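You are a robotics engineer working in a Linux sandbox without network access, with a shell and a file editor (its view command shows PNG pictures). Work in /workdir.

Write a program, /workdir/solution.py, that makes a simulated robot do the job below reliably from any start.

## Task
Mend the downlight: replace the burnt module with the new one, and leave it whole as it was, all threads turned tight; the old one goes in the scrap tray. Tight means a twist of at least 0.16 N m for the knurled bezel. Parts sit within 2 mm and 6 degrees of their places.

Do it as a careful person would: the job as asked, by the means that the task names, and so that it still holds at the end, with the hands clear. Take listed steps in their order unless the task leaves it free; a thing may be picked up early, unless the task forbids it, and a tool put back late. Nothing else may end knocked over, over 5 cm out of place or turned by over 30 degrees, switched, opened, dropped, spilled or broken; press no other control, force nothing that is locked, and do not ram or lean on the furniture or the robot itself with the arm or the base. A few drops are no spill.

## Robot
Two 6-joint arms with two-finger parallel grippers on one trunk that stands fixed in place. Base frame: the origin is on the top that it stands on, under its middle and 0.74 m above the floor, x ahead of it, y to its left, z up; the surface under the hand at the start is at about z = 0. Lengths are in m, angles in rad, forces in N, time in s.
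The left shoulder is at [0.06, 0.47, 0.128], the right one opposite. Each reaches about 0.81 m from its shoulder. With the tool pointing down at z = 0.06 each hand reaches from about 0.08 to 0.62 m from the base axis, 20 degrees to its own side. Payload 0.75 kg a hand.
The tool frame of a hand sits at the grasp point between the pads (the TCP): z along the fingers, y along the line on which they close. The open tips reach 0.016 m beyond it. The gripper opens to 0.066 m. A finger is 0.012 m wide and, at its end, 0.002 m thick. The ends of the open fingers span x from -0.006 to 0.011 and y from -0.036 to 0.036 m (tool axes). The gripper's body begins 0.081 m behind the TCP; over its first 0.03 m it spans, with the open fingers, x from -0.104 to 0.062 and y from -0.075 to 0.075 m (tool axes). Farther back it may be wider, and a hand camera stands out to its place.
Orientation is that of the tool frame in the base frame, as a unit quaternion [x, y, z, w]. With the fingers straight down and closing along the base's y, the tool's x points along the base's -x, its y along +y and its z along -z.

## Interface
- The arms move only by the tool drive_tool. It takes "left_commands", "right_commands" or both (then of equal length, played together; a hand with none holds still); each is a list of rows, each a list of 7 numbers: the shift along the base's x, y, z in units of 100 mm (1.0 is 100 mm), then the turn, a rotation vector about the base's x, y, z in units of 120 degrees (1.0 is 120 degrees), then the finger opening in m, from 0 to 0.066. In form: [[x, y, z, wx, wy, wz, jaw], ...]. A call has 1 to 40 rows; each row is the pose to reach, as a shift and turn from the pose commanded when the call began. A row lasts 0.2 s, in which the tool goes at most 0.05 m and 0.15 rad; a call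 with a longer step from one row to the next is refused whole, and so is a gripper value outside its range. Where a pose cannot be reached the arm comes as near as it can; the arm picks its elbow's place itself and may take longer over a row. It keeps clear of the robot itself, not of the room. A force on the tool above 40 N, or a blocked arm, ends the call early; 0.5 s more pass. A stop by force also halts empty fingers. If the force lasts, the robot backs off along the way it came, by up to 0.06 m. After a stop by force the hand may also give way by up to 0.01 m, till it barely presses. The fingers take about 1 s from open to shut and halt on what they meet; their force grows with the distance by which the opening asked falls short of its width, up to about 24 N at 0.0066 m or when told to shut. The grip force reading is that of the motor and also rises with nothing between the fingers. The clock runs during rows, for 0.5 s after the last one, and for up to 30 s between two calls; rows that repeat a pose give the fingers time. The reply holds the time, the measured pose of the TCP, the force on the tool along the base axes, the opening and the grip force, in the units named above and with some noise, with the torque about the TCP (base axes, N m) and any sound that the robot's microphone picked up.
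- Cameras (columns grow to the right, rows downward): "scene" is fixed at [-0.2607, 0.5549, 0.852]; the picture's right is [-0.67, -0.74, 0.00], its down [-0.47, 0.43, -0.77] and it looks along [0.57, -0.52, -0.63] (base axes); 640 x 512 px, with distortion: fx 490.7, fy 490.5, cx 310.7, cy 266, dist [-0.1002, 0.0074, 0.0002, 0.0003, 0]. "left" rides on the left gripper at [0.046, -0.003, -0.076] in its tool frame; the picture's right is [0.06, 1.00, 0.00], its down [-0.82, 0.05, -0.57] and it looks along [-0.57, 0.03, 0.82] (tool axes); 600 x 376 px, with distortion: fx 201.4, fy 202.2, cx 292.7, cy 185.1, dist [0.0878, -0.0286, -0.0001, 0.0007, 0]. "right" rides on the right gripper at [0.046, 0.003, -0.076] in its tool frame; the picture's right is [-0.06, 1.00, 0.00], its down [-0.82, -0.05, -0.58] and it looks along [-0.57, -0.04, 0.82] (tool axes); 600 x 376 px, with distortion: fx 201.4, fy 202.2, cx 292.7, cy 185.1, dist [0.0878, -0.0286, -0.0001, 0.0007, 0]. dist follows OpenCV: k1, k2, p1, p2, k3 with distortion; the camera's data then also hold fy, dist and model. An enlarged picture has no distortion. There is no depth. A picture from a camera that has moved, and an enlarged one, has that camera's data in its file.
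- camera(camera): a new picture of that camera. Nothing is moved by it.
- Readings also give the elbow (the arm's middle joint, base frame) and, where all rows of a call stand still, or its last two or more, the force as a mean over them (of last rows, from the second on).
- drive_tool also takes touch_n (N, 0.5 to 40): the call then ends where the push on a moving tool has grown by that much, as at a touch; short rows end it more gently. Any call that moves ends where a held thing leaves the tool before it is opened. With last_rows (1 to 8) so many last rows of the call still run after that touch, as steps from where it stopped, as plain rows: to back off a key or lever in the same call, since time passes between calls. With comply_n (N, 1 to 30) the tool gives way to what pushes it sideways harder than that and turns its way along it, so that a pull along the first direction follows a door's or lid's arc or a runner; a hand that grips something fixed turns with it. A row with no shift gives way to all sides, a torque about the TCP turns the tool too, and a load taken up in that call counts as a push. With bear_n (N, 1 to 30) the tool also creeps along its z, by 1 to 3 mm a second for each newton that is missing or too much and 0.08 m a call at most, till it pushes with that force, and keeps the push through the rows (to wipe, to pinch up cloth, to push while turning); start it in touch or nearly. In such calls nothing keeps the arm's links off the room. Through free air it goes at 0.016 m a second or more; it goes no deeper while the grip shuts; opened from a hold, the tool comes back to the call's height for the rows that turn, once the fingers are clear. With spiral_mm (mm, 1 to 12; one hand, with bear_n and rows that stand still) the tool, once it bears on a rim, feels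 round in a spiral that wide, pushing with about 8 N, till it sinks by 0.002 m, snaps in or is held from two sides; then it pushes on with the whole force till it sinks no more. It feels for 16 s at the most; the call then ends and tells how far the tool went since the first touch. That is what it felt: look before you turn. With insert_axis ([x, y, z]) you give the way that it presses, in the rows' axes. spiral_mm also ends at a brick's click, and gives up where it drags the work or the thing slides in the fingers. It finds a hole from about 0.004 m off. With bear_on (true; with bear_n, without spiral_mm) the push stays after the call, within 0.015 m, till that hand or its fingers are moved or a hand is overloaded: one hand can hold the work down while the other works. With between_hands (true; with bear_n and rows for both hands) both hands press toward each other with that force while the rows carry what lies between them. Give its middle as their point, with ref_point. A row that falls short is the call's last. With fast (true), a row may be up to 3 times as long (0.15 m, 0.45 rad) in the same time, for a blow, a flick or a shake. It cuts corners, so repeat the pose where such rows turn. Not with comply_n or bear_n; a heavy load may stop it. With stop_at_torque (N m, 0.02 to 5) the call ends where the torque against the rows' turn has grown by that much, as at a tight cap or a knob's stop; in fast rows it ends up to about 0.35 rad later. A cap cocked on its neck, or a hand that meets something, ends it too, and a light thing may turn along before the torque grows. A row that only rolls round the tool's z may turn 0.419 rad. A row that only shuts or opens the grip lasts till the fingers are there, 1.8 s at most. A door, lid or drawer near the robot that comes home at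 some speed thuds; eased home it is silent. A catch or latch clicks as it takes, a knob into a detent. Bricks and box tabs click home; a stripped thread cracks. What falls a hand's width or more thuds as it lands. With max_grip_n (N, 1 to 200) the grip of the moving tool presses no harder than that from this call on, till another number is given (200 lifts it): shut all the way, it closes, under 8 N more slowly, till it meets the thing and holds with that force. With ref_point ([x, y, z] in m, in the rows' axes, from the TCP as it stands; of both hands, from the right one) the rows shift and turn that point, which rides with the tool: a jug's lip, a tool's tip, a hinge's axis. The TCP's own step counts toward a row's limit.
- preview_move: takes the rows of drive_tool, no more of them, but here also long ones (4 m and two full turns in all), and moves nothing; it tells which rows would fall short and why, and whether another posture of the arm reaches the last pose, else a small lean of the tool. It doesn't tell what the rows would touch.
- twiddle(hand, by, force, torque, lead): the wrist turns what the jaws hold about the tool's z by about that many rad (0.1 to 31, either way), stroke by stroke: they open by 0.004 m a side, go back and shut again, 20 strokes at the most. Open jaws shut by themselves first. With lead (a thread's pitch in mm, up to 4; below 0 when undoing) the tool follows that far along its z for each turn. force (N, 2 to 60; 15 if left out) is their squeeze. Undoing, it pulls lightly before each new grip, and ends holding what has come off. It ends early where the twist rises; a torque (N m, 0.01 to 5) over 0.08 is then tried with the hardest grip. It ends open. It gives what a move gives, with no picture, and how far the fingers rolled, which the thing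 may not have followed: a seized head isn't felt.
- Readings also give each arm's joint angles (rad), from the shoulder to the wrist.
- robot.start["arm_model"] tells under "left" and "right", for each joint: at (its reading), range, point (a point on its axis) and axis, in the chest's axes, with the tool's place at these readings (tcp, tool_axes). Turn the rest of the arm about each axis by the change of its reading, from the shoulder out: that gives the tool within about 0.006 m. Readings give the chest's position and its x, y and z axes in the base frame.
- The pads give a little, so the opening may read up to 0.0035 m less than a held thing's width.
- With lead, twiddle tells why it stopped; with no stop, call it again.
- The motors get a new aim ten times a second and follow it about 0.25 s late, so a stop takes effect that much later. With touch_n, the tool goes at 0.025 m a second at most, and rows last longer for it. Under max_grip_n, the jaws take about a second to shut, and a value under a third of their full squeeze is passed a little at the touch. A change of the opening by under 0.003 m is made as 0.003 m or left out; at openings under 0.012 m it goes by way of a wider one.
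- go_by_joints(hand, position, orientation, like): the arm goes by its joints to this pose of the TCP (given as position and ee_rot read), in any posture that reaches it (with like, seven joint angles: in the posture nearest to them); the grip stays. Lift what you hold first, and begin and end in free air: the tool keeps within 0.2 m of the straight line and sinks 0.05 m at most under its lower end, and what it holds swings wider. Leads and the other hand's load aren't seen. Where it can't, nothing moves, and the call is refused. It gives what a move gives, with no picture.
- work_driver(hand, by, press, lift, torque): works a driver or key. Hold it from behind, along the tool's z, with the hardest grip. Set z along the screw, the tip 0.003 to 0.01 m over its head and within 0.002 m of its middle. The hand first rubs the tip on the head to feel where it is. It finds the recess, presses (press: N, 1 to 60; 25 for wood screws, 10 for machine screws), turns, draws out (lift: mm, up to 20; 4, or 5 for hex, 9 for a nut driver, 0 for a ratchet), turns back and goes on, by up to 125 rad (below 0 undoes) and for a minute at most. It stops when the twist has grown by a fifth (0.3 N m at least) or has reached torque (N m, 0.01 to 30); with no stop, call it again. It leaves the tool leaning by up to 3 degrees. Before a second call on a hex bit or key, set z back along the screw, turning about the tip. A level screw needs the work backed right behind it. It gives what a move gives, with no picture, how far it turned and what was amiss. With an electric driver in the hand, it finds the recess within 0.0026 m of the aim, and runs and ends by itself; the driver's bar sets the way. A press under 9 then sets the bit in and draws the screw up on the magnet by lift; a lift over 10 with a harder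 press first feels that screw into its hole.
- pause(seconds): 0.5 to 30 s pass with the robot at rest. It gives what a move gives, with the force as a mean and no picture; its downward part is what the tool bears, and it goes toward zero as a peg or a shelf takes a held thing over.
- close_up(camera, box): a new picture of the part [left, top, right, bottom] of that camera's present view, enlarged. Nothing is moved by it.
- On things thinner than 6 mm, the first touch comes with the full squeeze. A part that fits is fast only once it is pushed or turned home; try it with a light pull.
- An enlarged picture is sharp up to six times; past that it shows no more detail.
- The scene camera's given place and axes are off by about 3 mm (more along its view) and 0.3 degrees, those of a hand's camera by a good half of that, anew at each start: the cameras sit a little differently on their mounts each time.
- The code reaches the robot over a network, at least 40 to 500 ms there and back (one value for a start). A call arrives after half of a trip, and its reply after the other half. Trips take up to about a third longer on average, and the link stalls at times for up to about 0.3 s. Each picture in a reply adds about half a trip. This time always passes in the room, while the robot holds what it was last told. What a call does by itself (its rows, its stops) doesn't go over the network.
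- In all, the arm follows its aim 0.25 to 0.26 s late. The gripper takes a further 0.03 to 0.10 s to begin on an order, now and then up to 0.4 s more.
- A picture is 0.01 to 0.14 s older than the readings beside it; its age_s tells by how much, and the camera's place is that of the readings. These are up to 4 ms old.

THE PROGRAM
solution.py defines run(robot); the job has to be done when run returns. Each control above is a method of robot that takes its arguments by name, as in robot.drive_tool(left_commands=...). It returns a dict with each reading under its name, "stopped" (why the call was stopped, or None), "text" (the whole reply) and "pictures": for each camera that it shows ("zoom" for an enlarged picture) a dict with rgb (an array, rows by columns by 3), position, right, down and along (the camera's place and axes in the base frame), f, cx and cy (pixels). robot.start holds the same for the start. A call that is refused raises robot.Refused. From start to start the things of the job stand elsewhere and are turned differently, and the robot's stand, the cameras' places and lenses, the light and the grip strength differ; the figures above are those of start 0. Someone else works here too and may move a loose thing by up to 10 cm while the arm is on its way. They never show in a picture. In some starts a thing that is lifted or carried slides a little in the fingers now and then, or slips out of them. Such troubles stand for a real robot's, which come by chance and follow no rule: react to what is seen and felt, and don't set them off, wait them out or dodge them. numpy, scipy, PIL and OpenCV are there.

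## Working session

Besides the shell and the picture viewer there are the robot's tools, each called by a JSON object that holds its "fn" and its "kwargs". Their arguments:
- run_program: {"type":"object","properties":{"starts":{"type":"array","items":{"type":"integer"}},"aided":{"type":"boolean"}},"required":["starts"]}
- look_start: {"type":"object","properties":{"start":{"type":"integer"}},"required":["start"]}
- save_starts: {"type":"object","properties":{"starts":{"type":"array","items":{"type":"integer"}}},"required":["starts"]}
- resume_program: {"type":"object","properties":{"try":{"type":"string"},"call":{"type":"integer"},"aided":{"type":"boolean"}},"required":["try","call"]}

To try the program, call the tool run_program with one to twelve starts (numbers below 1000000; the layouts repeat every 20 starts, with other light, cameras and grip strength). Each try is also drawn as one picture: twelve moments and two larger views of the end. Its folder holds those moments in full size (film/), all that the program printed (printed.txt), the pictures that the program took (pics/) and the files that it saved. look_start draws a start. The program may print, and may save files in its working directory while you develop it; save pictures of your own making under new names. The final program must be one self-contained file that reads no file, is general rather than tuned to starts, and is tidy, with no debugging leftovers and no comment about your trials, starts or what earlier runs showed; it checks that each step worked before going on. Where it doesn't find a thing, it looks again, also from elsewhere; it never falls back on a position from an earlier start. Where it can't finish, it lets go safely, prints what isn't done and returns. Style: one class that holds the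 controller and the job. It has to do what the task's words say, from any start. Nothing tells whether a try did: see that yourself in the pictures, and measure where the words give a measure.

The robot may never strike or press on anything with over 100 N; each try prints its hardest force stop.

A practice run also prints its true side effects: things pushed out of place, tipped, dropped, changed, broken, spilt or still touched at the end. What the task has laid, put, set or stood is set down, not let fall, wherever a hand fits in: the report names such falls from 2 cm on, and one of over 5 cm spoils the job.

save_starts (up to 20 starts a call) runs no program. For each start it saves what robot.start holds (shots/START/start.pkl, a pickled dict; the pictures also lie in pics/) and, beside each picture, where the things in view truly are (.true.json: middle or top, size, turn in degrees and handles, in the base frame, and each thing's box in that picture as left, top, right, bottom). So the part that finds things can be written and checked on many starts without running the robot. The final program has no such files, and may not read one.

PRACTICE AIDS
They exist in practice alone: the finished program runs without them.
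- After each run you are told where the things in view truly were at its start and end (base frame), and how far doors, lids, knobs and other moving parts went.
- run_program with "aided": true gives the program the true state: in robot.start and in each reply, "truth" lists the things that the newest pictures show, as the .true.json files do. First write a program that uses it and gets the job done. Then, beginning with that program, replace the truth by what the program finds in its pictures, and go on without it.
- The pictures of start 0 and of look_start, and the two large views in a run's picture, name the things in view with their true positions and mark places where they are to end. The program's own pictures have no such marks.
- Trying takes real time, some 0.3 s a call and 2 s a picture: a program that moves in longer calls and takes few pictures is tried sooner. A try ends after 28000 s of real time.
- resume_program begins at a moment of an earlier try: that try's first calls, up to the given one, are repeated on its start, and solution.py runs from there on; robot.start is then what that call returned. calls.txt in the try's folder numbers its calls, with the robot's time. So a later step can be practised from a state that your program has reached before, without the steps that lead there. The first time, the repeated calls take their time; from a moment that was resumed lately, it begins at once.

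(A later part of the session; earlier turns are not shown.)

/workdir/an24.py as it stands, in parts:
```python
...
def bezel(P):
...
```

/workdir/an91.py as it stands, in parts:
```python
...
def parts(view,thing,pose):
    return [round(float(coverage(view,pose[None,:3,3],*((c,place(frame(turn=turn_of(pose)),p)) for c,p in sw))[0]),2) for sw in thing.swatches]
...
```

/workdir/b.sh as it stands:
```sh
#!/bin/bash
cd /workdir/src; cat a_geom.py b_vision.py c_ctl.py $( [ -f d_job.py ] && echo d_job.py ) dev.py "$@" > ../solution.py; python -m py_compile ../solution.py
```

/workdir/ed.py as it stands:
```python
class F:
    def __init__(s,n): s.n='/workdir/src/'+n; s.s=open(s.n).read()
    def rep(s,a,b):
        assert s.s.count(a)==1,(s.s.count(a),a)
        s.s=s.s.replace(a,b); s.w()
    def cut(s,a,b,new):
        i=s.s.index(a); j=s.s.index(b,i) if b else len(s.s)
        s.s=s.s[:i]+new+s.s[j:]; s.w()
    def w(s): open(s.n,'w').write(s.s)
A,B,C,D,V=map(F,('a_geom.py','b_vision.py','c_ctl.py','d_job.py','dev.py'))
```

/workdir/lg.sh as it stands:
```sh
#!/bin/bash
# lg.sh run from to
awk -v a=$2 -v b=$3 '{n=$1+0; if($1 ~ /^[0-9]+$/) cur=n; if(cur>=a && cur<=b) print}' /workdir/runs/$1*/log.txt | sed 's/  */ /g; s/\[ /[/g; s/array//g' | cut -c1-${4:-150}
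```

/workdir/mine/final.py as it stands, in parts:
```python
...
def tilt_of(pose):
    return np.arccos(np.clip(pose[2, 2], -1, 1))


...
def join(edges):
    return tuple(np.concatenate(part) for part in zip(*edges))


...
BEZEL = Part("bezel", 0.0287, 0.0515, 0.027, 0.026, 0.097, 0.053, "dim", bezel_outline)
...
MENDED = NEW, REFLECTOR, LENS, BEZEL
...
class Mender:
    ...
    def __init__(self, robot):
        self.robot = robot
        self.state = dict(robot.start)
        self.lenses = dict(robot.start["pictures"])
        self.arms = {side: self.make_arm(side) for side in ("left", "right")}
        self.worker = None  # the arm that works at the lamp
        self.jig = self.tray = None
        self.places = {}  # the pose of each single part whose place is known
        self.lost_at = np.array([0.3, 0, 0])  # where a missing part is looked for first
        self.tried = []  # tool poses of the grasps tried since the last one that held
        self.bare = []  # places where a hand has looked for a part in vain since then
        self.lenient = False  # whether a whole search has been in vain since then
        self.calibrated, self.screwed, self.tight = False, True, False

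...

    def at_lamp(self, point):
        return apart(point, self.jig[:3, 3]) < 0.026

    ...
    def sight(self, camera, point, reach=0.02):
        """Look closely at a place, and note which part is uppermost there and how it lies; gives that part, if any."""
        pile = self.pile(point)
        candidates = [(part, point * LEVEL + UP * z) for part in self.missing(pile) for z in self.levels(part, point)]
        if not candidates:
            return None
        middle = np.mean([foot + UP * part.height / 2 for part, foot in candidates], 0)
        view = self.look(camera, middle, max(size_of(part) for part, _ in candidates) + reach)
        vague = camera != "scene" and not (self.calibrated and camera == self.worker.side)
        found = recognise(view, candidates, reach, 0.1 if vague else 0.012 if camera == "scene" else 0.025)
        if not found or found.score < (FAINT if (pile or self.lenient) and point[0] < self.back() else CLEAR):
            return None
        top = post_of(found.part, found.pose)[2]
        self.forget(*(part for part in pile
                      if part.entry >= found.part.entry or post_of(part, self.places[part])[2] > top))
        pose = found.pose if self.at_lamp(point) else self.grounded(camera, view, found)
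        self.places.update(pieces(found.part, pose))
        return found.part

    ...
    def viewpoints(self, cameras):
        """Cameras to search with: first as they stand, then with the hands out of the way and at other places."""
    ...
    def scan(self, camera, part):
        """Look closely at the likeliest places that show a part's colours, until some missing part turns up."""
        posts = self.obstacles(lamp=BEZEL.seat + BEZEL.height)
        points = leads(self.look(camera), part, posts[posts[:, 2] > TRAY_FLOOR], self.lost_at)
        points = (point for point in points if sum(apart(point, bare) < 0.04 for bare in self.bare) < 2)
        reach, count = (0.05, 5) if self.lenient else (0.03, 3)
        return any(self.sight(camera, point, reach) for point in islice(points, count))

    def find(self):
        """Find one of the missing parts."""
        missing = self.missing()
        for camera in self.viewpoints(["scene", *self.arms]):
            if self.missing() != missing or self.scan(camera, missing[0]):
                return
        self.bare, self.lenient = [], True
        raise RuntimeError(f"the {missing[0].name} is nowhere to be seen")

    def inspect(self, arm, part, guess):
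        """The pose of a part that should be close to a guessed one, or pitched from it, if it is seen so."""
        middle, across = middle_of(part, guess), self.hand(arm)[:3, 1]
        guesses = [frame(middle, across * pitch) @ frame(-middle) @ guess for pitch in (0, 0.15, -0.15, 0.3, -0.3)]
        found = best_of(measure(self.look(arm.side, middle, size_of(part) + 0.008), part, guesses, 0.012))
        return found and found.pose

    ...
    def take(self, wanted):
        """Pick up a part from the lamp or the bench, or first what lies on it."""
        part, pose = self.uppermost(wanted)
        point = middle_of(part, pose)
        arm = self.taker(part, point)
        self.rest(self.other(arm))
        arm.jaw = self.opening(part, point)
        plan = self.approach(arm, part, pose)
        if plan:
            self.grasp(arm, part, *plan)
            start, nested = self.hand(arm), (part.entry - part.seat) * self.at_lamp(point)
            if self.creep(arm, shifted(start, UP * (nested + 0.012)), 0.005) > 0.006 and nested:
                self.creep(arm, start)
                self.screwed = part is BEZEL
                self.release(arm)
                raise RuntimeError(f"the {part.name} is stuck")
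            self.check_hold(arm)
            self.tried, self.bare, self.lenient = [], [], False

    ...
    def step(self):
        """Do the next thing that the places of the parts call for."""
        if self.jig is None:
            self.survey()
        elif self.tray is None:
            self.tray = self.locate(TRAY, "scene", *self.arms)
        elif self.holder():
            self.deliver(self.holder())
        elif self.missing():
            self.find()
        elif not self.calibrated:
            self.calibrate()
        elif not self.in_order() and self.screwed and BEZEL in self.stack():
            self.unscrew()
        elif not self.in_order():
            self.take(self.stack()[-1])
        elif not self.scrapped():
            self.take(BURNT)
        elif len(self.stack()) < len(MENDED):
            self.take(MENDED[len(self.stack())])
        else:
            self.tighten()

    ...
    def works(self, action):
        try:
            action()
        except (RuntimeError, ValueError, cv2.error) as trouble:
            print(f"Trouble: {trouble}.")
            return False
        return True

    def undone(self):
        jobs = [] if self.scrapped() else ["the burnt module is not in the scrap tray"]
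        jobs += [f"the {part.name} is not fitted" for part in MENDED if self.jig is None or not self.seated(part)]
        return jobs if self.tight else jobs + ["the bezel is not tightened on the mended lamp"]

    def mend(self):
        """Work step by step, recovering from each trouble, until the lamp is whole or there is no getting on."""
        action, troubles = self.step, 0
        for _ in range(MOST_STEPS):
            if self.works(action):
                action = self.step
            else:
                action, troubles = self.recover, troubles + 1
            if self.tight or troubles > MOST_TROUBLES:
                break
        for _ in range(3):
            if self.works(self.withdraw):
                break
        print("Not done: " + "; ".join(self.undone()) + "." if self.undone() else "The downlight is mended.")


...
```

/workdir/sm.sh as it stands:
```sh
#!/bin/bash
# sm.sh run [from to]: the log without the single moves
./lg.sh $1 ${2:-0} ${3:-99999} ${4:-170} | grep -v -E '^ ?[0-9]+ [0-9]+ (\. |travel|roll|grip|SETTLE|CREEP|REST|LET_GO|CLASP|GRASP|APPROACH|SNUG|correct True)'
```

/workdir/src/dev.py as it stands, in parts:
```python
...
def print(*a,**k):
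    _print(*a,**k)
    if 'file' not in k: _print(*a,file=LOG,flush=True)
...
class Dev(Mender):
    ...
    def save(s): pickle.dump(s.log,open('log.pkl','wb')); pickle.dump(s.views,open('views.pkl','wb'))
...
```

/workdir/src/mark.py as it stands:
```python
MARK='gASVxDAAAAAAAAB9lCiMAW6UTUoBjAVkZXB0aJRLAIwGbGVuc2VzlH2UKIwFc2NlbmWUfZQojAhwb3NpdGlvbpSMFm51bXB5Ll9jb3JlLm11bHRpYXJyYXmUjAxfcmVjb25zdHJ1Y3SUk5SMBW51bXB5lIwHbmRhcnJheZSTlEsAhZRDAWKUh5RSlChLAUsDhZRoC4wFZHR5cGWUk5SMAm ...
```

```bash
cd /workdir; ./sm.sh 061_start308 85 330 | head -90; echo; ./sm.sh 061_start301 320 400 | grep -E 'inspect|sight'
```

```text
 98 159 inspect bezel at [-0.82 -0.94 108.45] tilt 0.4 yaw 179.6 d [-0.3 -0.04 0.2 ] 0.1
 98 159 ==== step {'burn': [372, -105, 68, 0], 'refl': [372, -105, 80, 0], 'lens': [372, -105, 91, 0], 'new ': [430, -340, 8, 0]}
 99 159 SET_DOWN right [250. -110. 0.]
103 165 inspect bezel at [248.01 -109.2 12.51] tilt 0.2 yaw -166.5 d [-1.07 -0.29 -0.62] 0.0
114 175 sight right [248.95 -109.44 26.26] ['beze'] share 0.96 score 154 bezel at [248.29 -109.42 0.12] tilt 0.2 yaw -0.0
114 175 ==== step {'burn': [372, -105, 68, 0], 'refl': [372, -105, 80, 0], 'lens': [372, -105, 91, 0], 'new ': [430, -340, 8, 0], 'beze': [248, -109, 26, 0]}
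114 175 TAKE lens
116 178 sight right [371.7 -105.35 84. ] ['burn', 'refl', 'lens', 'refl'] share 0.97 score 224 reflector with its lens at [-0.69 -0.34 70.86] tilt 0.3 yaw -0.0
130 192 inspect reflector with its lens at [0. -1.03 87.23] tilt 0.2 yaw 0.0 d [0.06 -0.83 0.23] 0.3
130 192 ==== step {'burn': [372, -105, 68, 0], 'new ': [430, -340, 8, 0], 'beze': [248, -109, 26, 0]}
131 192 SET_DOWN right [350. -250. 0.]
134 197 inspect reflector with its lens at [350.44 -251.7 4.78] tilt 9.3 yaw -11.5 d [-0.04 -1.06 -5.53] 9.1
137 200 inspect reflector with its lens at [350.05 -250.32 14.96] tilt 0.4 yaw -35.5 d [0.05 0.25 -0.13] 0.1
150 212 sight right [351.09 -249.53 12.73] ['refl', 'lens', 'refl'] share 0.98 score 193 lens at [351.8 -254.47 -0.35] tilt 0.4 yaw -0.0
150 212 ==== step {'burn': [372, -105, 68, 0], 'new ': [430, -340, 8, 0], 'beze': [248, -109, 26, 0], 'lens': [352, -254, 7, 0]}
150 212 FIND
150 212 scan scene reflector
152 212 sight scene [380. -307.5 0. ] ['refl'] None
153 212 sight scene [332.5 -391.25 0. ] ['refl'] None
154 212 sight scene [395. -355. 0.] ['refl'] None
154 212 scan left reflector
156 212 sight left [290. 92.5 0. ] ['refl'] None
157 212 sight left [285. 180. 0.] ['refl'] None
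158 212 sight left [375.83 340. 0. ] ['refl'] None
158 212 scan right reflector
160 212 sight right [413.33 -295.56 0. ] ['refl'] None
161 212 sight right [486. -317. 0.] ['refl'] None
162 212 sight right [470. -388. 0.] ['refl'] None
162 212 REVIEW
165 232 sight right [371.7 -105.35 0. ] ['burn', 'refl'] share 0.91 score 154 burnt module at [-0.57 0.3 60.09] tilt 0.0 yaw 180.0
167 237 scan scene reflector
169 237 sight scene [-10.91 -117.73 0. ] ['refl'] None
170 237 sight scene [520.62 -228.75 0. ] ['refl'] None
171 237 sight scene [626.87 205.63 0. ] ['refl'] None
172 244 scan right reflector
174 244 sight right [270. -149.17 0. ] ['refl'] None
175 244 sight right [296.67 -94.17 0. ] ['refl'] None
176 244 sight right [423.33 -145.83 0. ] ['refl', 'refl'] share 0.73 score 75 reflector at [401.21 -154.59 3.06] tilt 43.8 yaw -42.2
176 244 ==== step {'new ': [430, -340, 8, 0], 'beze': [248, -109, 26, 0], 'lens': [352, -254, 7, 0], 'burn': [371, -105, 68, 0], 'refl': [401, -155, 22, 44]}
176 244 TAKE burnt module
178 253 sight right [371.13 -105.05 67.6 ] ['burn'] share 0.94 score 162 burnt module at [-0.39 0.15 59.93] tilt 0.0 yaw -180.0
194 268 inspect burnt module at [0.12 1.07 81.25] tilt 0.9 yaw -179.9 d [0.71 -0.79 -0.22] 0.1
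194 268 ==== step {'new ': [430, -340, 8, 0], 'beze': [248, -109, 26, 0], 'lens': [352, -254, 7, 0], 'refl': [401, -155, 22, 44]}
195 268 SET_DOWN right [270. 0. 0.]
198 272 inspect burnt module at [270.94 -1.44 13.04] tilt 0.3 yaw -163.4 d [-0.91 -0.76 -0.37] 0.1
209 282 sight right [269.15 -1.28 7.91] ['burn'] share 0.88 score 146 burnt module at [268.37 -1.58 0.13] tilt 0.1 yaw -180.0
209 282 ==== step {'new ': [430, -340, 8, 0], 'beze': [248, -109, 26, 0], 'lens': [352, -254, 7, 0], 'refl': [401, -155, 22, 44], 'burn': [268, -2, 8, 0]}
209 282 TAKE burnt module
213 293 sight left [268.37 -1.58 7.5 ] ['burn'] share 0.79 score 119 burnt module at [263.7 11.76 -0.74] tilt 3.0 yaw 0.0
224 304 inspect burnt module at [273.16 4.03 12.79] tilt 0.6 yaw -2.0 d [-0.46 -0.33 0.15] 0.5
224 304 ==== step {'new ': [430, -340, 8, 0], 'beze': [248, -109, 26, 0], 'lens': [352, -254, 7, 0], 'refl': [401, -155, 22, 44]}
224 304 SCRAP left
227 309 inspect burnt module at [360.29 183.6 61.62] tilt 0.7 yaw 20.2 d [0.2 0.35 -2.07] 0.6
228 309 locate scrap tray [366. 188.] 0
228 309 SET_DOWN left [366. 188. 4.]
230 317 inspect burnt module at [366.11 187.94 18.18] tilt 0.4 yaw 19.9 d [0.93 -0.24 -0.53] 0.1
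241 327 sight left [366.8 187.2 10.94] ['burn'] share 0.70 score 93 burnt module at [367.18 187.75 3.39] tilt 0.2 yaw 59.9
241 327 ==== step {'new ': [430, -340, 8, 0], 'beze': [248, -109, 26, 0], 'lens': [352, -254, 7, 0], 'refl': [401, -155, 22, 44], 'burn': [367, 188, 11, 0]}
241 327 TAKE new module
245 337 sight right [430.26 -339.55 7.6 ] ['new '] share 0.92 score 174 new module at [433.67 -342.97 -0.78] tilt 0.3 yaw 5.3
254 346 inspect new module at [432.65 -343.94 11.33] tilt 0.6 yaw 5.6 d [-0.55 -0.58 -0.29] 0.3
254 346 ==== step {'beze': [248, -109, 26, 0], 'lens': [352, -254, 7, 0], 'refl': [401, -155, 22, 44], 'burn': [367, 188, 11, 0]}
254 346 SEAT right
257 352 inspect new module at [-5.55 0.48 84.29] tilt 0.2 yaw 90.3 d [-0.76 -0.02 -0.16] 0.1
274 368 REVIEW
276 370 sight right [371.7 -105.35 0. ] ['new '] share 0.80 score 138 new module at [-0.83 -0.57 59.89] tilt 0.1 yaw -90.0
276 370 ==== step {'beze': [248, -109, 26, 0], 'lens': [352, -254, 7, 0], 'refl': [401, -155, 22, 44], 'burn': [367, 188, 11, 0], 'new ': [371, -106, 67, 0]}
276 370 TAKE reflector
279 376 sight right [401.21 -154.59 22.07] ['refl', 'refl'] None
280 376 sight right [401.21 -154.59 22.07] ['refl', 'refl'] share 0.67 score 51 reflector at [399.48 -156.93 6.07] tilt 44.7 yaw -42.3 REJECTED
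280 376 ==== step {'beze': [248, -109, 26, 0], 'lens': [352, -254, 7, 0], 'burn': [367, 188, 11, 0], 'new ': [371, -106, 67, 0]}
280 376 FIND
280 376 scan scene reflector
282 376 sight scene [453.33 -276.11 0. ] ['refl'] None
283 376 sight scene [430. -231.67 0. ] ['refl'] None
284 376 sight scene [487.5 -235. 0. ] ['refl'] None
284 376 scan left reflector
286 376 sight left [391.67 360. 0. ] ['refl'] None
287 376 sight left [385. 590. 0.] ['refl'] None
287 376 scan right reflector
289 376 sight right [413. -178. 0.] ['refl'] None
290 376 sight right [392.5 -241.25 0. ] ['refl'] None
291 376 sight right [460. -121.67 0. ] ['refl'] None
291 376 REVIEW
294 398 sight right [371.7 -105.35 0. ] ['new ', 'refl'] share 0.82 score 142 new module at [-0.47 -0.31 60.01] tilt 0.0 yaw -90.0
295 402 scan scene reflector
297 402 sight scene [-8.75 -111.25 0. ] ['refl'] None
298 402 sight scene [520.62 -228.75 0. ] ['refl'] None
299 402 sight scene [-20. -157.5 0. ] ['refl'] None
300 409 scan right reflector

328 388 inspect bezel at [-0.1 -0.4 51.89] tilt 0.3 yaw 0.1 d [-0.1 -0.4 -0.33] 0.3
335 404 inspect bezel at [-0.28 -0.51 50.53] tilt 0.3 yaw 0.1 d [-0.28 -0.51 -0.38] 0.3
344 422 inspect bezel at [-0.23 -0.26 49.16] tilt 0.2 yaw 0.1 d [-0.23 -0.26 -0.39] 0.2
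358 438 inspect bezel at [-0.13 0.09 48.89] tilt 0.2 yaw 0.1 d [-0.13 0.09 0.47] 0.2
```

```bash
cd /workdir; cat src/x10.py; echo ------; cat src/x11.py; echo -----; cat src/x12.py; echo ----; cut -c1-200 src/mark.py; cat t42.sh; cut -d' ' -f1 runs/061_start308/marks.txt | tr '\n' ' '; ./sm.sh 061_start308 330 602 | grep -v -E 'scan|None$' | cut -c1-165 | head -60
```

```text
def run(robot):
    s=Dev(robot); a=s.arms['left']
    def show(t,r=None):
        p=forward(a,a.q)[0]; c=forward(a,a.aim)[0]
        _print(t,'q',a.q,'pos',p[:3,3]*1e3,'aim-q',(c-p)[:3,3]*1e3,np.degrees(turn_of(c@inv(p))))
        if r: _print('    ',[l for l in r['text'].split('\n') if l and not l.startswith(('left','right','chest','clock'))],r['stopped'])
    def joints(pose):
        q=inverse(a,pose,a.q); like=np.insert(q*a.signs,2,0)
        r=s.ask('go_by_joints',hand='left',position=pose[:3,3].tolist(),orientation=Rotation.from_matrix(pose[:3,:3]).as_quat().tolist(),like=like.tolist())
        a.aim=q; show('joints',r); s.ask('pause',seconds=1); show('pause')
    show('start')
    home=tool_pose((.27,.47,.26),0); far=tool_pose((.55,.45,.2),0,.25)
    s.travel(a,home); show('home'); s.travel(a,far); show('far'); s.travel(a,home); show('home')
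    joints(home); joints(far); joints(home)
    s.travel(a,far); show('far'); s.travel(a,home); show('home')
    r=s.ask('drive_tool',left_commands=[[.4*k,0,0,0,0,0,.066] for k in range(1,13)]); show('out',r)
    r=s.ask('drive_tool',left_commands=[[-.4*k,0,0,0,0,0,.066] for k in range(1,5)]); show('in 160',r)
    joints(home); joints(far)
    r=s.ask('drive_tool',left_commands=[[-.1*k,0,0,0,0,0,.066] for k in range(1,10)],touch_n=.5); show('touch',r)
    s.ask('pause',seconds=2); show('pause')
    r=s.ask('drive_tool',left_commands=[[-.1,0,0,0,0,0,.066]]*3); show('-10',r)
    r=s.ask('drive_tool',left_commands=[[-.1,0,0,0,0,0,.066]]*3); show('-10',r)
    joints(home)
------
class Faulty(Dev):
    leg=0
    def deliver(s,arm):
        s.leg+=1
        if s.leg%2==0:
            super().deliver(arm)
            if s.leg==2: s.tight=True
            return
        r=np.random.default_rng(int(abs(s.state['left_position'][0]*1e4+s.state['right_position'][1]*1e8))); m=s.jig[:3,3]; b=s.bearing(arm,m)
        a=r.uniform(0,6.28); way=np.array([np.cos(a),np.sin(a),0])
        s.hop(arm,s.carrying(arm,m+way*r.uniform(.007,.018)+UP*.109,b)); print('FAULT',arm.part.name,((place(s.hand(arm),PADS)-s.jig[:3,3])*1e3).round())
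        s.grip(arm,OPEN); s.rise(arm,.04); s.grip(arm,0)
        raise RuntimeError('dropped')
MOST_TROUBLES=3
def run(robot):
    s=Faulty(robot)
    try: s.mend()
    finally: s.save()
-----
class Blind(Dev):
    def locate(s,thing,*c):
        if thing is LAMP and c==('scene',): raise RuntimeError('blind')
        return super().locate(thing,*c)
def run(robot):
    s=Blind(robot)
    try: s.mend()
    finally: s.save()
----
MARK='gASVxDAAAAAAAAB9lCiMAW6UTUoBjAVkZXB0aJRLAIwGbGVuc2VzlH2UKIwFc2NlbmWUfZQojAhwb3NpdGlvbpSMFm51bXB5Ll9jb3JlLm11bHRpYXJyYXmUjAxfcmVjb25zdHJ1Y3SUk5SMBW51bXB5lIwHbmRhcnJheZSTlEsAhZRDAWKUh5RSlChLAUsDhZ
export OMP_NUM_THREADS=1 OPENBLAS_NUM_THREADS=1; (python an42.py $1 lens; python an42.py $1 reflector) > mine/o1.txt & (python an42.py $1 bezel; python an42.py $1 "new module";  python an42.py $1 "burnt module") > mine/o2.txt; wait; cat mine/o1.txt mine/o2.txt | sed 's/  */ /g; s/ module//' | awk '/<<<|NONE/ || $7<0.7'; head -2 mine/o1.txt
0 3 4 6 20 71 98 114 130 150 176 194 209 224 241 254 276 280 303 311 366 371 374 385 397 400 418 435 445 462 472 492 505 541 597 Trouble: the reflector is nowhere to be seen.
366 516 ==== recover {'beze': [248, -109, 26, 0], 'lens': [352, -254, 7, 0], 'burn': [367, 188, 11, 0], 'new ': [371, -106, 67, 0]}
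369 520 REVIEW
371 523 sight right [371.7 -105.35 0. ] ['new ', 'refl'] share 0.80 score 136 new module at [-0.57 -0.66 60.15] tilt 0.0 yaw -90.0
371 523 ==== step {'beze': [248, -109, 26, 0], 'lens': [352, -254, 7, 0], 'burn': [367, 188, 11, 0], 'new ': [371, -106, 68, 0]}
371 523 FIND
374 523 sight scene [418. -213. 0.] ['refl'] share 0.69 score 76 reflector at [412.33 -145.48 -8.6 ] tilt 179.7 yaw 180.0
374 523 ==== step {'beze': [248, -109, 26, 0], 'lens': [352, -254, 7, 0], 'burn': [367, 188, 11, 0], 'new ': [371, -106, 68, 0], 'refl': [412, -145, 9, 180]}
374 523 TAKE reflector
377 535 sight right [412.33 -145.48 9.1 ] ['refl', 'refl'] share 0.59 score 40 reflector at [392.4 -153.56 2.94] tilt 165.2 yaw 0.0
381 542 sight right [392.4 -153.56 17.41] ['refl', 'refl'] share 0.69 score 64 reflector at [390.61 -150.94 -3.5 ] tilt 165.2 yaw -179.2
Trouble: the fingers meet something on their way to the reflector.
385 548 ==== recover {'beze': [248, -109, 26, 0], 'lens': [352, -254, 7, 0], 'burn': [367, 188, 11, 0], 'new ': [371, -106, 68, 0]}
394 557 REVIEW
397 563 sight right [371.7 -105.35 0. ] ['new ', 'refl'] share 0.81 score 139 new module at [-0.58 -0.24 60.23] tilt 0.0 yaw -90.0
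397 563 ==== step {'beze': [248, -109, 26, 0], 'lens': [352, -254, 7, 0], 'burn': [367, 188, 11, 0], 'new ': [371, -106, 68, 0]}
397 563 FIND
400 563 sight scene [419.5 -218. 0. ] ['refl'] share 0.72 score 82 reflector at [412.83 -145.92 -9.23] tilt 179.7 yaw 180.0
400 563 ==== step {'beze': [248, -109, 26, 0], 'lens': [352, -254, 7, 0], 'burn': [367, 188, 11, 0], 'new ': [371, -106, 68, 0], 'refl': [413, -146, 9, 180]}
400 563 TAKE reflector
403 574 sight right [412.83 -145.92 9.11] ['refl', 'refl'] share 0.88 score 123 reflector at [399.41 -157.34 9.42] tilt 42.1 yaw -21.4
407 580 sight right [399.41 -157.34 31.18] ['refl', 'refl'] share 0.93 score 135 reflector at [399.57 -157.56 9.35] tilt 42.0 yaw -42.3
418 592 inspect reflector at [399.83 -156.98 22.43] tilt 41.9 yaw -42.5 d [-0.63 -0.84 0.06] 1.4
418 592 ==== step {'beze': [248, -109, 26, 0], 'lens': [352, -254, 7, 0], 'burn': [367, 188, 11, 0], 'new ': [371, -106, 68, 0]}
419 592 SET_DOWN right [140. -240. 0.]
432 613 sight right [140.33 -239.32 9.2 ] ['refl'] share 0.98 score 172 reflector at [139.35 -240.32 0.03] tilt 0.6 yaw -0.0
432 613 REVIEW
435 617 sight right [371.7 -105.35 0. ] ['new '] share 0.81 score 139 new module at [-0.73 -0.63 59.95] tilt 0.0 yaw -89.9
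435 617 ==== step {'beze': [248, -109, 26, 0], 'lens': [352, -254, 7, 0], 'burn': [367, 188, 11, 0], 'refl': [139, -240, 9, 0], 'new ': [371, -106, 67, 0]}
435 617 TAKE reflector
437 621 sight right [139.37 -240.31 9. ] ['refl'] share 0.93 score 181 reflector at [139.87 -240.25 0.32] tilt 0.1 yaw -0.0
445 629 inspect reflector at [139.79 -238.38 12.72] tilt 0.2 yaw -0.3 d [0.43 -0.09 0.24] 0.1
445 629 ==== step {'beze': [248, -109, 26, 0], 'lens': [352, -254, 7, 0], 'burn': [367, 188, 11, 0], 'new ': [371, -106, 67, 0]}
445 629 SEAT right
448 634 inspect reflector at [-2.89 0.77 85.43] tilt 0.8 yaw -21.6 d [0.73 1.06 -0.01] 0.1
460 646 REVIEW
462 647 sight right [371.7 -105.35 0. ] ['new ', 'refl'] share 0.87 score 166 reflector at [-0.54 0.01 70.75] tilt 0.2 yaw 0.0
462 647 ==== step {'beze': [248, -109, 26, 0], 'lens': [352, -254, 7, 0], 'burn': [367, 188, 11, 0], 'new ': [371, -106, 67, 0], 'refl': [371, -105, 80, 0]}
462 647 TAKE lens
464 650 sight right [351.73 -254.47 6.5 ] ['lens'] share 0.98 score 193 lens at [351.78 -254.55 0.07] tilt 0.4 yaw 0.0
472 658 inspect lens at [350.81 -252.79 11.56] tilt 0.1 yaw -0.1 d [-0.64 0.36 -0.35] 0.2
472 658 ==== step {'beze': [248, -109, 26, 0], 'burn': [367, 188, 11, 0], 'new ': [371, -106, 67, 0], 'refl': [371, -105, 80, 0]}
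472 658 SEAT right
475 663 inspect lens at [-1.61 0.19 104.01] tilt 0.5 yaw 12.4 d [-0.39 -0. -0.29] 0.1
490 677 REVIEW
492 679 sight right [371.7 -105.35 0. ] ['new ', 'refl', 'lens', 'refl'] share 0.90 score 198 reflector with its lens at [-0.57 -1.38 70.99] tilt 0.1 yaw 180.0
492 679 ==== step {'beze': [248, -109, 26, 0], 'burn': [367, 188, 11, 0], 'new ': [371, -106, 67, 0], 'refl': [371, -107, 80, 0], 'lens': [371, -107, 91, 0]}
492 679 TAKE bezel
494 682 sight right [248.29 -109.4 25.75] ['beze'] share 0.98 score 159 bezel at [248.26 -109.88 0.3 ] tilt 0.2 yaw -0.0
505 693 inspect bezel at [247.76 -107.42 13.58] tilt 0.3 yaw -0.2 d [-0.33 -0.39 0.18] 0.0
505 693 ==== step {'burn': [367, 188, 11, 0], 'new ': [371, -106, 67, 0], 'refl': [371, -107, 80, 0], 'lens': [371, -107, 91, 0]}
505 693 SEAT right
508 697 inspect bezel at [2.03 -1.68 113.78] tilt 0.4 yaw -13.1 d [-0.59 -0.55 -0.04] 0.3
538 725 REVIEW
540 726 sight right [371.7 -105.35 0. ] ['new ', 'refl', 'lens', 'refl', 'beze', 'beze', 'beze', 'beze'] share 0.85 score 127 bezel at [-0.32 -0.25 53.37] tilt 0.3 y
541 726 ==== step {'burn': [367, 188, 11, 0], 'new ': [371, -106, 67, 0], 'refl': [371, -107, 80, 0], 'lens': [371, -107, 91, 0], 'beze': [371, -106, 79, 0]}
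541 726 TIGHTEN
555 756 inspect bezel at [0.01 -0.22 52.01] tilt 0.3 yaw -179.9 d [0.01 -0.22 -0.39] 0.3
566 778 inspect bezel at [-0.27 -0.15 50.66] tilt 0.3 yaw -179.9 d [-0.27 -0.15 -0.32] 0.3
580 804 inspect bezel at [-0.37 -0.18 49.36] tilt 0.3 yaw -179.9 d [-0.37 -0.18 -0.3 ] 0.3
```

```bash
cd /workdir; cat > /tmp/e.py <<'E'
from ed import *
C.rep('''        self.lenient = False  # whether a whole search has been in vain since then
''','''        self.searches = 0  # how many whole searches have been in vain since then
''')
C.rep('(pile or self.lenient)','(pile or self.searches)')
C.rep('if self.lenient else','if self.searches else')
C.cut('    def find(self):','    def inspect(','''    def find(self):
        """Find one of the missing parts."""
        missing = self.missing()
        for camera in self.viewpoints(["scene", *self.arms]):
            if self.missing() != missing or self.scan(camera, missing[0]):
                return
        self.bare, self.searches = [], self.searches + 1
        raise RuntimeError(f"the {missing[0].name} is nowhere to be seen")

''')
C.rep('''    def at_lamp(self, point):
''','''    def covers(self):
        """The parts that may hide another, the likeliest first: those that have toppled, and the loose bezel."""
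        toppled = [part for part in MENDED[::-1] if part in self.places and tilt_of(self.places[part]) > 0.2]
        return toppled + [BEZEL] if BEZEL in self.places and not self.screwed else toppled

    def at_lamp(self, point):
''')
D.rep('self.tried, self.bare, self.lenient = [], [], False','self.tried, self.bare, self.searches = [], [], 0')
D.rep('''        elif self.missing():
''','''        elif self.missing() and self.searches > 1 and self.covers():
            self.searches = 1
            self.take(self.covers()[0])
        elif self.missing():
''')
D.rep('''        return jobs if self.tight else jobs + ["the bezel is not tightened on the mended lamp"]
''','''        return jobs + ["the bezel is not tightened on the mended lamp"]
''')
D.rep('''        print("Not done: " + "; ".join(self.undone()) + "." if self.undone() else "The downlight is mended.")
''','''        print("The downlight is mended." if self.tight else "Not done: " + "; ".join(self.undone()) + ".")
''')
E
PYTHONPATH=/workdir python /tmp/e.py; grep -n lenient src/*.py | cut -c1-150; echo "MARK='$(grep '^98 ' runs/061_start308/marks.txt | cut -d' ' -f2)'" > src/mark.py
cat > src/x14.py <<'E'
MOST_TROUBLES=8
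def run(robot):
    s=Dev(robot,MARK); s.searches=0
    s.worker.slack=np.zeros(6)
    try:
        s.works(s.recover); s.mend()
    finally: s.save()
E
./b.sh mark.py x14.py
```

```text
(no output)
```

{"fn": "resume_program", "kwargs": {"try": "060_start308", "call": 98}}

```text
start 308: the program ran to its end; ended at 3773 s after 1054 calls; force stops 0; side effects: none; picture: runs/062_start308/film.png
truly, at the start (base frame, m): new module middle [0.429, -0.338, 0.008], turned 5.0 degrees; frosted lens middle [0.367, -0.1, 0.091], turned -90.0 degrees; knurled bezel middle [0.367, -0.1, 0.074], turned -90.0 degrees; scrap tray top [0.357, 0.185, 0.004], turned -87.0 degrees; scrap tray middle [0.357, 0.185, 0.018], turned -87.0 degrees; leaflet middle [0.576, -0.007, 0.133], turned -81.0 degrees
truly, at the end (base frame, m): new module middle [0.367, -0.1, 0.068], turned 90.0 degrees; round reflector middle [0.31, -0.37, 0.023], turned 76.0 degrees; frosted lens middle [0.299, -0.367, 0.023], turned 75.0 degrees; knurled bezel middle [0.347, -0.316, 0.026], turned 104.0 degrees; burnt module middle [0.36, 0.185, 0.012], turned -45.0 degrees; scrap tray top [0.357, 0.185, 0.004], turned -87.0 degrees; screw holder middle [0.267, 0.76, 0.008], turned -90.0 degrees; scrap tray middle [0.357, 0.185, 0.018], turned -87.0 degrees
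Trouble: the reflector is nowhere to be seen.
Trouble: the reflector is nowhere to be seen.
Trouble: the lens is nowhere to be seen.
Trouble: the lens is nowhere to be seen.
Trouble: the lens is nowhere to be seen.
Trouble: the lens is nowhere to be seen.
Trouble: the fingers meet something on their way to the bezel.
Trouble: the lens is nowhere to be seen.
Trouble: the reflector is nowhere to be seen.
Not done: the reflector is not fitted; the lens is not fitted; the bezel is not fitted; the bezel is not tightened on the mended lamp.
```

```bash
cd /workdir; ./sm.sh 062_start308 0 1100 | grep -v -E 'scan|None$|FIND|REVIEW' | grep -v -E "sight right \[371.7 -105.35 0. \]" | cut -c1-175 | head -120
```

```text
 99 164 ==== recover {'burn': [372, -105, 68, 0], 'refl': [372, -105, 80, 0], 'lens': [372, -105, 91, 0], 'new ': [430, -340, 8, 0]}
111 176 ==== step {'new ': [430, -340, 8, 0], 'burn': [372, -105, 68, 0]}
113 176 sight scene [302. -116. 0.] ['refl', 'refl', 'lens', 'lens', 'refl', 'refl', 'beze', 'beze'] share 0.68 score 39 bezel at [299.33 -104.08 5.19] tilt 63.3 yaw 0.1 
128 299 sight scene [301.67 -115. 0. ] ['refl', 'refl', 'lens', 'lens', 'refl', 'refl', 'beze', 'beze'] share 0.69 score 41 bezel at [298.68 -103.32 5.43] tilt 56.6 yaw 8
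130 299 sight scene [300. -72.5 0. ] ['refl', 'lens', 'refl', 'beze'] share 0.82 score 50 reflector at [313.73 -108.21 3.8 ] tilt 65.0 yaw -102.7 REJECTED
133 335 sight right [301.25 -105. 0. ] ['refl', 'refl', 'lens', 'lens', 'refl', 'refl', 'beze', 'beze'] share 0.82 score 64 bezel at [302.41 -108.81 0.42] tilt 115.3 yaw 
133 335 ==== step {'new ': [430, -340, 8, 0], 'burn': [372, -105, 68, 0], 'beze': [302, -109, 37, 115]}
Trouble: the reflector is nowhere to be seen.
192 639 ==== recover {'new ': [430, -340, 8, 0], 'beze': [302, -109, 37, 115], 'burn': [372, -105, 67, 0]}
197 646 ==== step {'new ': [430, -340, 8, 0], 'beze': [302, -109, 37, 115], 'burn': [372, -105, 68, 0]}
223 819 sight scene [520.62 -228.75 0. ] ['refl', 'lens', 'refl'] share 0.79 score 41 lens at [597.31 -264.03 -12.59] tilt 71.6 yaw -110.1 REJECTED
241 982 sight right [461. -352.5 0. ] ['refl', 'lens', 'refl'] share 0.61 score 38 reflector at [483.28 -338.73 5.74] tilt 96.6 yaw 117.3 REJECTED
270 1186 sight left [270. 645. 0.] ['refl', 'lens', 'refl'] share 0.65 score 39 reflector with its lens at [273.65 657.1 -5.7 ] tilt 90.0 yaw -79.4
270 1186 ==== step {'new ': [430, -340, 8, 0], 'beze': [302, -109, 37, 115], 'burn': [372, -105, 68, 0], 'refl': [274, 661, 23, 90], 'lens': [274, 651, 23, 90]}
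270 1186 TAKE burnt module
273 1201 sight right [371.95 -104.94 67.56] ['burn'] share 0.89 score 150 burnt module at [0.2 0.26 59.7 ] tilt 0.0 yaw -180.0
284 1212 inspect burnt module at [1.72 2.12 82.12] tilt 0.6 yaw 179.7 d [-0.01 -0.37 -0.3 ] 0.3
284 1212 ==== step {'new ': [430, -340, 8, 0], 'beze': [302, -109, 37, 115], 'refl': [274, 661, 23, 90], 'lens': [274, 651, 23, 90]}
285 1212 SET_DOWN right [270. 0. 0.]
289 1218 inspect burnt module at [268.85 1.32 13.86] tilt 0.1 yaw -158.3 d [-1.02 -0.59 -0.94] 0.1
301 1229 sight right [269.28 -0.03 7.83] ['burn'] share 0.91 score 154 burnt module at [268.32 -0.65 0.18] tilt 0.1 yaw -180.0
301 1229 ==== step {'new ': [430, -340, 8, 0], 'beze': [302, -109, 37, 115], 'refl': [274, 661, 23, 90], 'lens': [274, 651, 23, 90], 'burn': [268, -1, 8, 0]}
301 1229 TAKE burnt module
305 1240 sight left [268.32 -0.65 7.5 ] ['burn'] share 0.80 score 120 burnt module at [263.69 12.52 -0.24] tilt 3.1 yaw 0.0
315 1250 inspect burnt module at [275.49 6.03 12.15] tilt 0.4 yaw -1.3 d [-0.05 -0.65 -0.17] 0.3
315 1250 ==== step {'new ': [430, -340, 8, 0], 'beze': [302, -109, 37, 115], 'refl': [274, 661, 23, 90], 'lens': [274, 651, 23, 90]}
315 1250 SCRAP left
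318 1255 inspect burnt module at [358.52 184.92 63.45] tilt 0.8 yaw 19.5 d [0.59 -0.21 -0.34] 0.2
319 1255 locate scrap tray [368. 188.] 0
319 1255 SET_DOWN left [368. 188. 4.]
321 1264 inspect burnt module at [366.96 186.4 17.33] tilt 0.1 yaw 21.5 d [0.84 -0.1 -0.52] 0.1
334 1275 sight left [369.97 187. 10.81] ['burn'] share 0.67 score 84 burnt module at [370.24 187.12 3.73] tilt 0.1 yaw -120.0
334 1275 ==== step {'new ': [430, -340, 8, 0], 'beze': [302, -109, 37, 115], 'refl': [274, 661, 23, 90], 'lens': [274, 651, 23, 90], 'burn': [370, 187, 11, 0]}
334 1275 TAKE new module
338 1286 sight right [430.26 -339.55 7.6 ] ['new '] share 0.93 score 176 new module at [433.52 -342.87 -0.58] tilt 0.3 yaw 5.3
349 1297 inspect new module at [433.68 -342.84 12.33] tilt 0.5 yaw 5.7 d [-0.02 -0.28 -0.1 ] 0.5
349 1297 ==== step {'beze': [302, -109, 37, 115], 'refl': [274, 661, 23, 90], 'lens': [274, 651, 23, 90], 'burn': [370, 187, 11, 0]}
349 1297 SEAT right
352 1302 inspect new module at [-0.04 -0.96 84.73] tilt 0.2 yaw 90.0 d [-0.74 0.2 -0.2 ] 0.1
368 1317 ==== step {'beze': [302, -109, 37, 115], 'refl': [274, 661, 23, 90], 'lens': [274, 651, 23, 90], 'burn': [370, 187, 11, 0], 'new ': [371, -106, 68, 0]}
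368 1317 TAKE reflector
373 1331 ==== step {'beze': [302, -109, 37, 115], 'burn': [370, 187, 11, 0], 'new ': [371, -106, 68, 0]}
Trouble: the reflector is nowhere to be seen.
431 1614 ==== recover {'beze': [302, -109, 37, 115], 'burn': [370, 187, 11, 0], 'new ': [371, -106, 67, 0]}
436 1621 ==== step {'beze': [302, -109, 37, 115], 'burn': [370, 187, 11, 0], 'new ': [371, -106, 68, 0]}
466 1814 sight left [270. 645. 0.] ['refl', 'lens', 'refl'] share 0.63 score 36 reflector with its lens at [273.65 656.56 -6.99] tilt 89.0 yaw 89.7
466 1814 ==== step {'beze': [302, -109, 37, 115], 'burn': [370, 187, 11, 0], 'new ': [371, -106, 68, 0], 'refl': [274, 653, 23, 89], 'lens': [274, 663, 23, 89]}
466 1814 TAKE reflector
470 1829 ==== step {'beze': [302, -109, 37, 115], 'burn': [370, 187, 11, 0], 'new ': [371, -106, 68, 0]}
478 1829 sight left [280. 642.5 0. ] ['refl', 'lens', 'refl'] share 0.59 score 38 reflector with its lens at [270.98 682.57 0.13] tilt 83.4 yaw -179.9
478 1829 ==== step {'beze': [302, -109, 37, 115], 'burn': [370, 187, 11, 0], 'new ': [371, -106, 68, 0], 'refl': [275, 683, 24, 83], 'lens': [265, 683, 25, 83]}
478 1829 TAKE reflector
483 1902 ==== step {'beze': [302, -109, 37, 115], 'burn': [370, 187, 11, 0], 'new ': [371, -106, 68, 0]}
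497 1902 sight right [297.22 -183.33 0. ] ['refl', 'lens', 'refl'] share 0.70 score 35 reflector at [288.81 -160.1 5.09] tilt 46.4 yaw 63.5
497 1902 ==== step {'beze': [302, -109, 37, 115], 'burn': [370, 187, 11, 0], 'new ': [371, -106, 68, 0], 'refl': [289, -160, 23, 46]}
501 1902 sight scene [516.67 -226.67 0. ] ['lens'] share 0.79 score 50 lens at [586.93 -255.5 -2.96] tilt 72.1 yaw -110.0 REJECTED
515 2056 sight scene [516.67 -226.67 0. ] ['lens'] share 0.79 score 41 lens at [595.7 -263.53 -13.4 ] tilt 71.6 yaw -110.1 REJECTED
Trouble: the lens is nowhere to be seen.
552 2175 ==== recover {'beze': [302, -109, 37, 115], 'burn': [370, 187, 11, 0], 'refl': [289, -160, 23, 46], 'new ': [371, -106, 67, 0]}
557 2182 ==== step {'beze': [302, -109, 37, 115], 'burn': [370, 187, 11, 0], 'refl': [289, -160, 23, 46], 'new ': [371, -106, 68, 0]}
557 2182 TAKE bezel
561 2189 ==== step {'burn': [370, 187, 11, 0], 'refl': [289, -160, 23, 46], 'new ': [371, -106, 68, 0]}
579 2313 sight scene [520. -232.5 0. ] ['lens', 'beze'] share 0.72 score 40 lens at [561.05 -243.92 -5.48] tilt 72.4 yaw -125.0 REJECTED
589 2366 sight right [321.67 -191.67 0. ] ['lens', 'beze'] share 0.71 score 63 bezel at [292.99 -176.09 -0.82] tilt 92.1 yaw -32.2
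589 2366 ==== step {'burn': [370, 187, 11, 0], 'refl': [289, -160, 23, 46], 'new ': [371, -106, 68, 0], 'beze': [293, -176, 30, 92]}
591 2366 sight scene [520. -232.5 0. ] ['lens'] share 0.79 score 41 lens at [598.93 -265.05 -13.33] tilt 71.6 yaw -110.1 REJECTED
607 2432 sight scene [520. -232.5 0. ] ['lens'] share 0.79 score 41 lens at [599.6 -265.17 -12.8 ] tilt 71.6 yaw -110.1 REJECTED
627 2482 sight left [305. -90. 0.] ['lens', 'lens'] share 0.53 score 35 lens at [0.49 -15.37 24.86] tilt 176.0 yaw -59.7
627 2482 ==== step {'burn': [370, 187, 11, 0], 'refl': [289, -160, 23, 46], 'beze': [293, -176, 30, 92], 'new ': [371, -106, 68, 0], 'lens': [372, -121, 92, 176]}
627 2482 TAKE lens
630 2499 sight right [372.2 -120.72 92.06] ['new ', 'lens'] share 0.71 score 106 new module at [-1.49 -1. 59.36] tilt 0.1 yaw 90.3
630 2499 ==== step {'burn': [370, 187, 11, 0], 'refl': [289, -160, 23, 46], 'beze': [293, -176, 30, 92], 'new ': [370, -106, 67, 0]}
632 2499 sight scene [520. -232.5 0. ] ['lens'] share 0.79 score 41 lens at [598.95 -265.08 -13.39] tilt 71.6 yaw -110.1 REJECTED
651 2556 sight scene [520. -232.5 0. ] ['lens'] share 0.79 score 41 lens at [598.95 -264.9 -12.92] tilt 71.6 yaw -110.1 REJECTED
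Trouble: the lens is nowhere to be seen.
688 2655 ==== recover {'burn': [370, 187, 11, 0], 'refl': [289, -160, 23, 46], 'beze': [293, -176, 30, 92], 'new ': [371, -106, 68, 0]}
693 2662 ==== step {'burn': [370, 187, 11, 0], 'refl': [289, -160, 23, 46], 'beze': [293, -176, 30, 92], 'new ': [371, -106, 67, 0]}
693 2662 TAKE bezel
696 2668 sight right [292.99 -176.09 29.61] ['refl', 'lens', 'refl', 'beze'] share 0.99 score 108 bezel at [292.43 -175.41 -0.25] tilt 89.4 yaw 160.9
708 2682 inspect bezel at [293. -174.38 11.47] tilt 89.7 yaw 99.5 d [-0.04 0.19 -0.37] 0.3
708 2682 ==== step {'burn': [370, 187, 11, 0], 'refl': [289, -160, 23, 46], 'new ': [371, -106, 67, 0]}
709 2682 SET_DOWN right [260. -330. 0.]
723 2698 sight right [260.25 -329.44 28.35] ['lens', 'beze'] share 0.98 score 106 bezel at [261.25 -328.52 -0.41] tilt 88.9 yaw 175.9
725 2703 ==== step {'burn': [370, 187, 11, 0], 'refl': [289, -160, 23, 46], 'beze': [261, -329, 29, 90], 'new ': [371, -106, 68, 0]}
741 2734 sight scene [520. -232.5 0. ] ['lens'] share 0.79 score 40 lens at [578.03 -252.2 -5.75] tilt 72.2 yaw -109.9 REJECTED
Trouble: the lens is nowhere to be seen.
774 2810 ==== recover {'burn': [370, 187, 11, 0], 'refl': [289, -160, 23, 46], 'beze': [261, -329, 29, 90], 'new ': [371, -106, 68, 0]}
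779 2817 ==== step {'burn': [370, 187, 11, 0], 'refl': [289, -160, 23, 46], 'beze': [261, -329, 29, 90], 'new ': [371, -106, 67, 0]}
796 2861 sight scene [520. -232.5 0. ] ['lens'] share 0.79 score 50 lens at [585.39 -255.44 -4.91] tilt 72.1 yaw -110.0 REJECTED
816 2911 sight left [305. -95. 0.] ['lens', 'lens'] share 0.55 score 39 lens at [0.07 -15. 25.12] tilt 175.8 yaw -0.3
816 2911 ==== step {'burn': [370, 187, 11, 0], 'refl': [289, -160, 23, 46], 'beze': [261, -329, 29, 90], 'new ': [371, -106, 68, 0], 'lens': [372, -120, 92, 176]}
816 2911 TAKE lens
819 2930 sight right [371.77 -120.35 92.15] ['new ', 'lens'] share 0.80 score 136 new module at [-0.1 -0.06 59.99] tilt 0.3 yaw -89.7
819 2930 ==== step {'burn': [370, 187, 11, 0], 'refl': [289, -160, 23, 46], 'beze': [261, -329, 29, 90], 'new ': [372, -105, 68, 0]}
836 2972 sight scene [516.67 -226.67 0. ] ['lens'] share 0.79 score 41 lens at [595.77 -263.59 -13.47] tilt 71.6 yaw -110.1 REJECTED
860 3026 sight left [467.5 -180. 0. ] ['lens'] share 0.75 score 36 lens at [532.84 -199.37 7.05] tilt 113.6 yaw -129.0 REJECTED
Trouble: the lens is nowhere to be seen.
873 3075 ==== recover {'burn': [370, 187, 11, 0], 'refl': [289, -160, 23, 46], 'beze': [261, -329, 29, 90], 'new ': [371, -106, 68, 0]}
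878 3082 ==== step {'burn': [370, 187, 11, 0], 'refl': [289, -160, 23, 46], 'beze': [261, -329, 29, 90], 'new ': [371, -106, 67, 0]}
878 3082 TAKE bezel
881 3090 sight right [261.25 -328.52 28.7 ] ['lens', 'beze'] share 0.66 score 78 bezel at [261.1 -328.58 -0.58] tilt 90.3 yaw -4.1
Trouble: the fingers meet something on their way to the bezel.
890 3102 ==== recover {'burn': [370, 187, 11, 0], 'refl': [289, -160, 23, 46], 'new ': [371, -106, 67, 0]}
900 3117 ==== step {'burn': [370, 187, 11, 0], 'refl': [289, -160, 23, 46], 'new ': [371, -106, 67, 0]}
918 3203 sight scene [520. -232.5 0. ] ['lens', 'beze'] share 0.72 score 40 lens at [560.96 -243.87 -5.46] tilt 72.4 yaw -125.0 REJECTED
939 3278 sight left [305.83 -95. 0. ] ['lens', 'lens', 'beze', 'beze'] share 0.62 score 53 lens at [-0.8 -14.19 25.78] tilt 175.8 yaw -0.2
939 3278 ==== step {'burn': [370, 187, 11, 0], 'refl': [289, -160, 23, 46], 'new ': [371, -106, 68, 0], 'lens': [371, -120, 92, 176]}
941 3278 sight scene [263.28 -327.81 0. ] ['beze'] share 0.87 score 124 bezel at [256.63 -323.14 6.42] tilt 89.9 yaw -179.3
941 3278 ==== step {'burn': [370, 187, 11, 0], 'refl': [289, -160, 23, 46], 'new ': [371, -106, 68, 0], 'lens': [371, -120, 92, 176], 'beze': [257, -323, 29, 90]}
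941 3278 TAKE lens
944 3302 sight right [370.9 -119.54 92.15] ['new ', 'lens'] share 0.68 score 96 new module at [-1.43 -0.59 59.3 ] tilt 0.1 yaw 90.3
944 3302 ==== step {'burn': [370, 187, 11, 0], 'refl': [289, -160, 23, 46], 'beze': [257, -323, 29, 90], 'new ': [370, -106, 67, 0]}
946 3302 sight scene [516.67 -226.67 0. ] ['lens'] share 0.79 score 50 lens at [587.14 -255.97 -3.96] tilt 72.1 yaw -110.0 REJECTED
965 3365 sight scene [520. -232.5 0. ] ['lens'] share 0.79 score 41 lens at [598.92 -265.06 -13.38] tilt 71.6 yaw -110.1 REJECTED
986 3422 sight left [306.87 -86.25 0. ] ['lens', 'lens'] share 0.58 score 43 lens at [-0.06 -15.35 24.16] tilt 175.7 yaw -59.7
986 3422 ==== step {'burn': [370, 187, 11, 0], 'refl': [289, -160, 23, 46], 'beze': [257, -323, 29, 90], 'new ': [371, -106, 67, 0], 'lens': [372, -121, 92, 176]}
986 3422 TAKE lens
989 3438 sight right [371.64 -120.7 92.18] ['new ', 'lens'] share 0.68 score 97 new module at [-1.56 -0.6 59.32] tilt 0.1 yaw -89.7
989 3438 ==== step {'burn': [370, 187, 11, 0], 'refl': [289, -160, 23, 46], 'beze': [257, -323, 29, 90], 'new ': [370, -106, 67, 0]}
991 3438 sight scene [516.67 -226.67 0. ] ['lens'] share 0.79 score 50 lens at [586.89 -255.47 -2.91] tilt 72.1 yaw -110.0 REJECTED
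```

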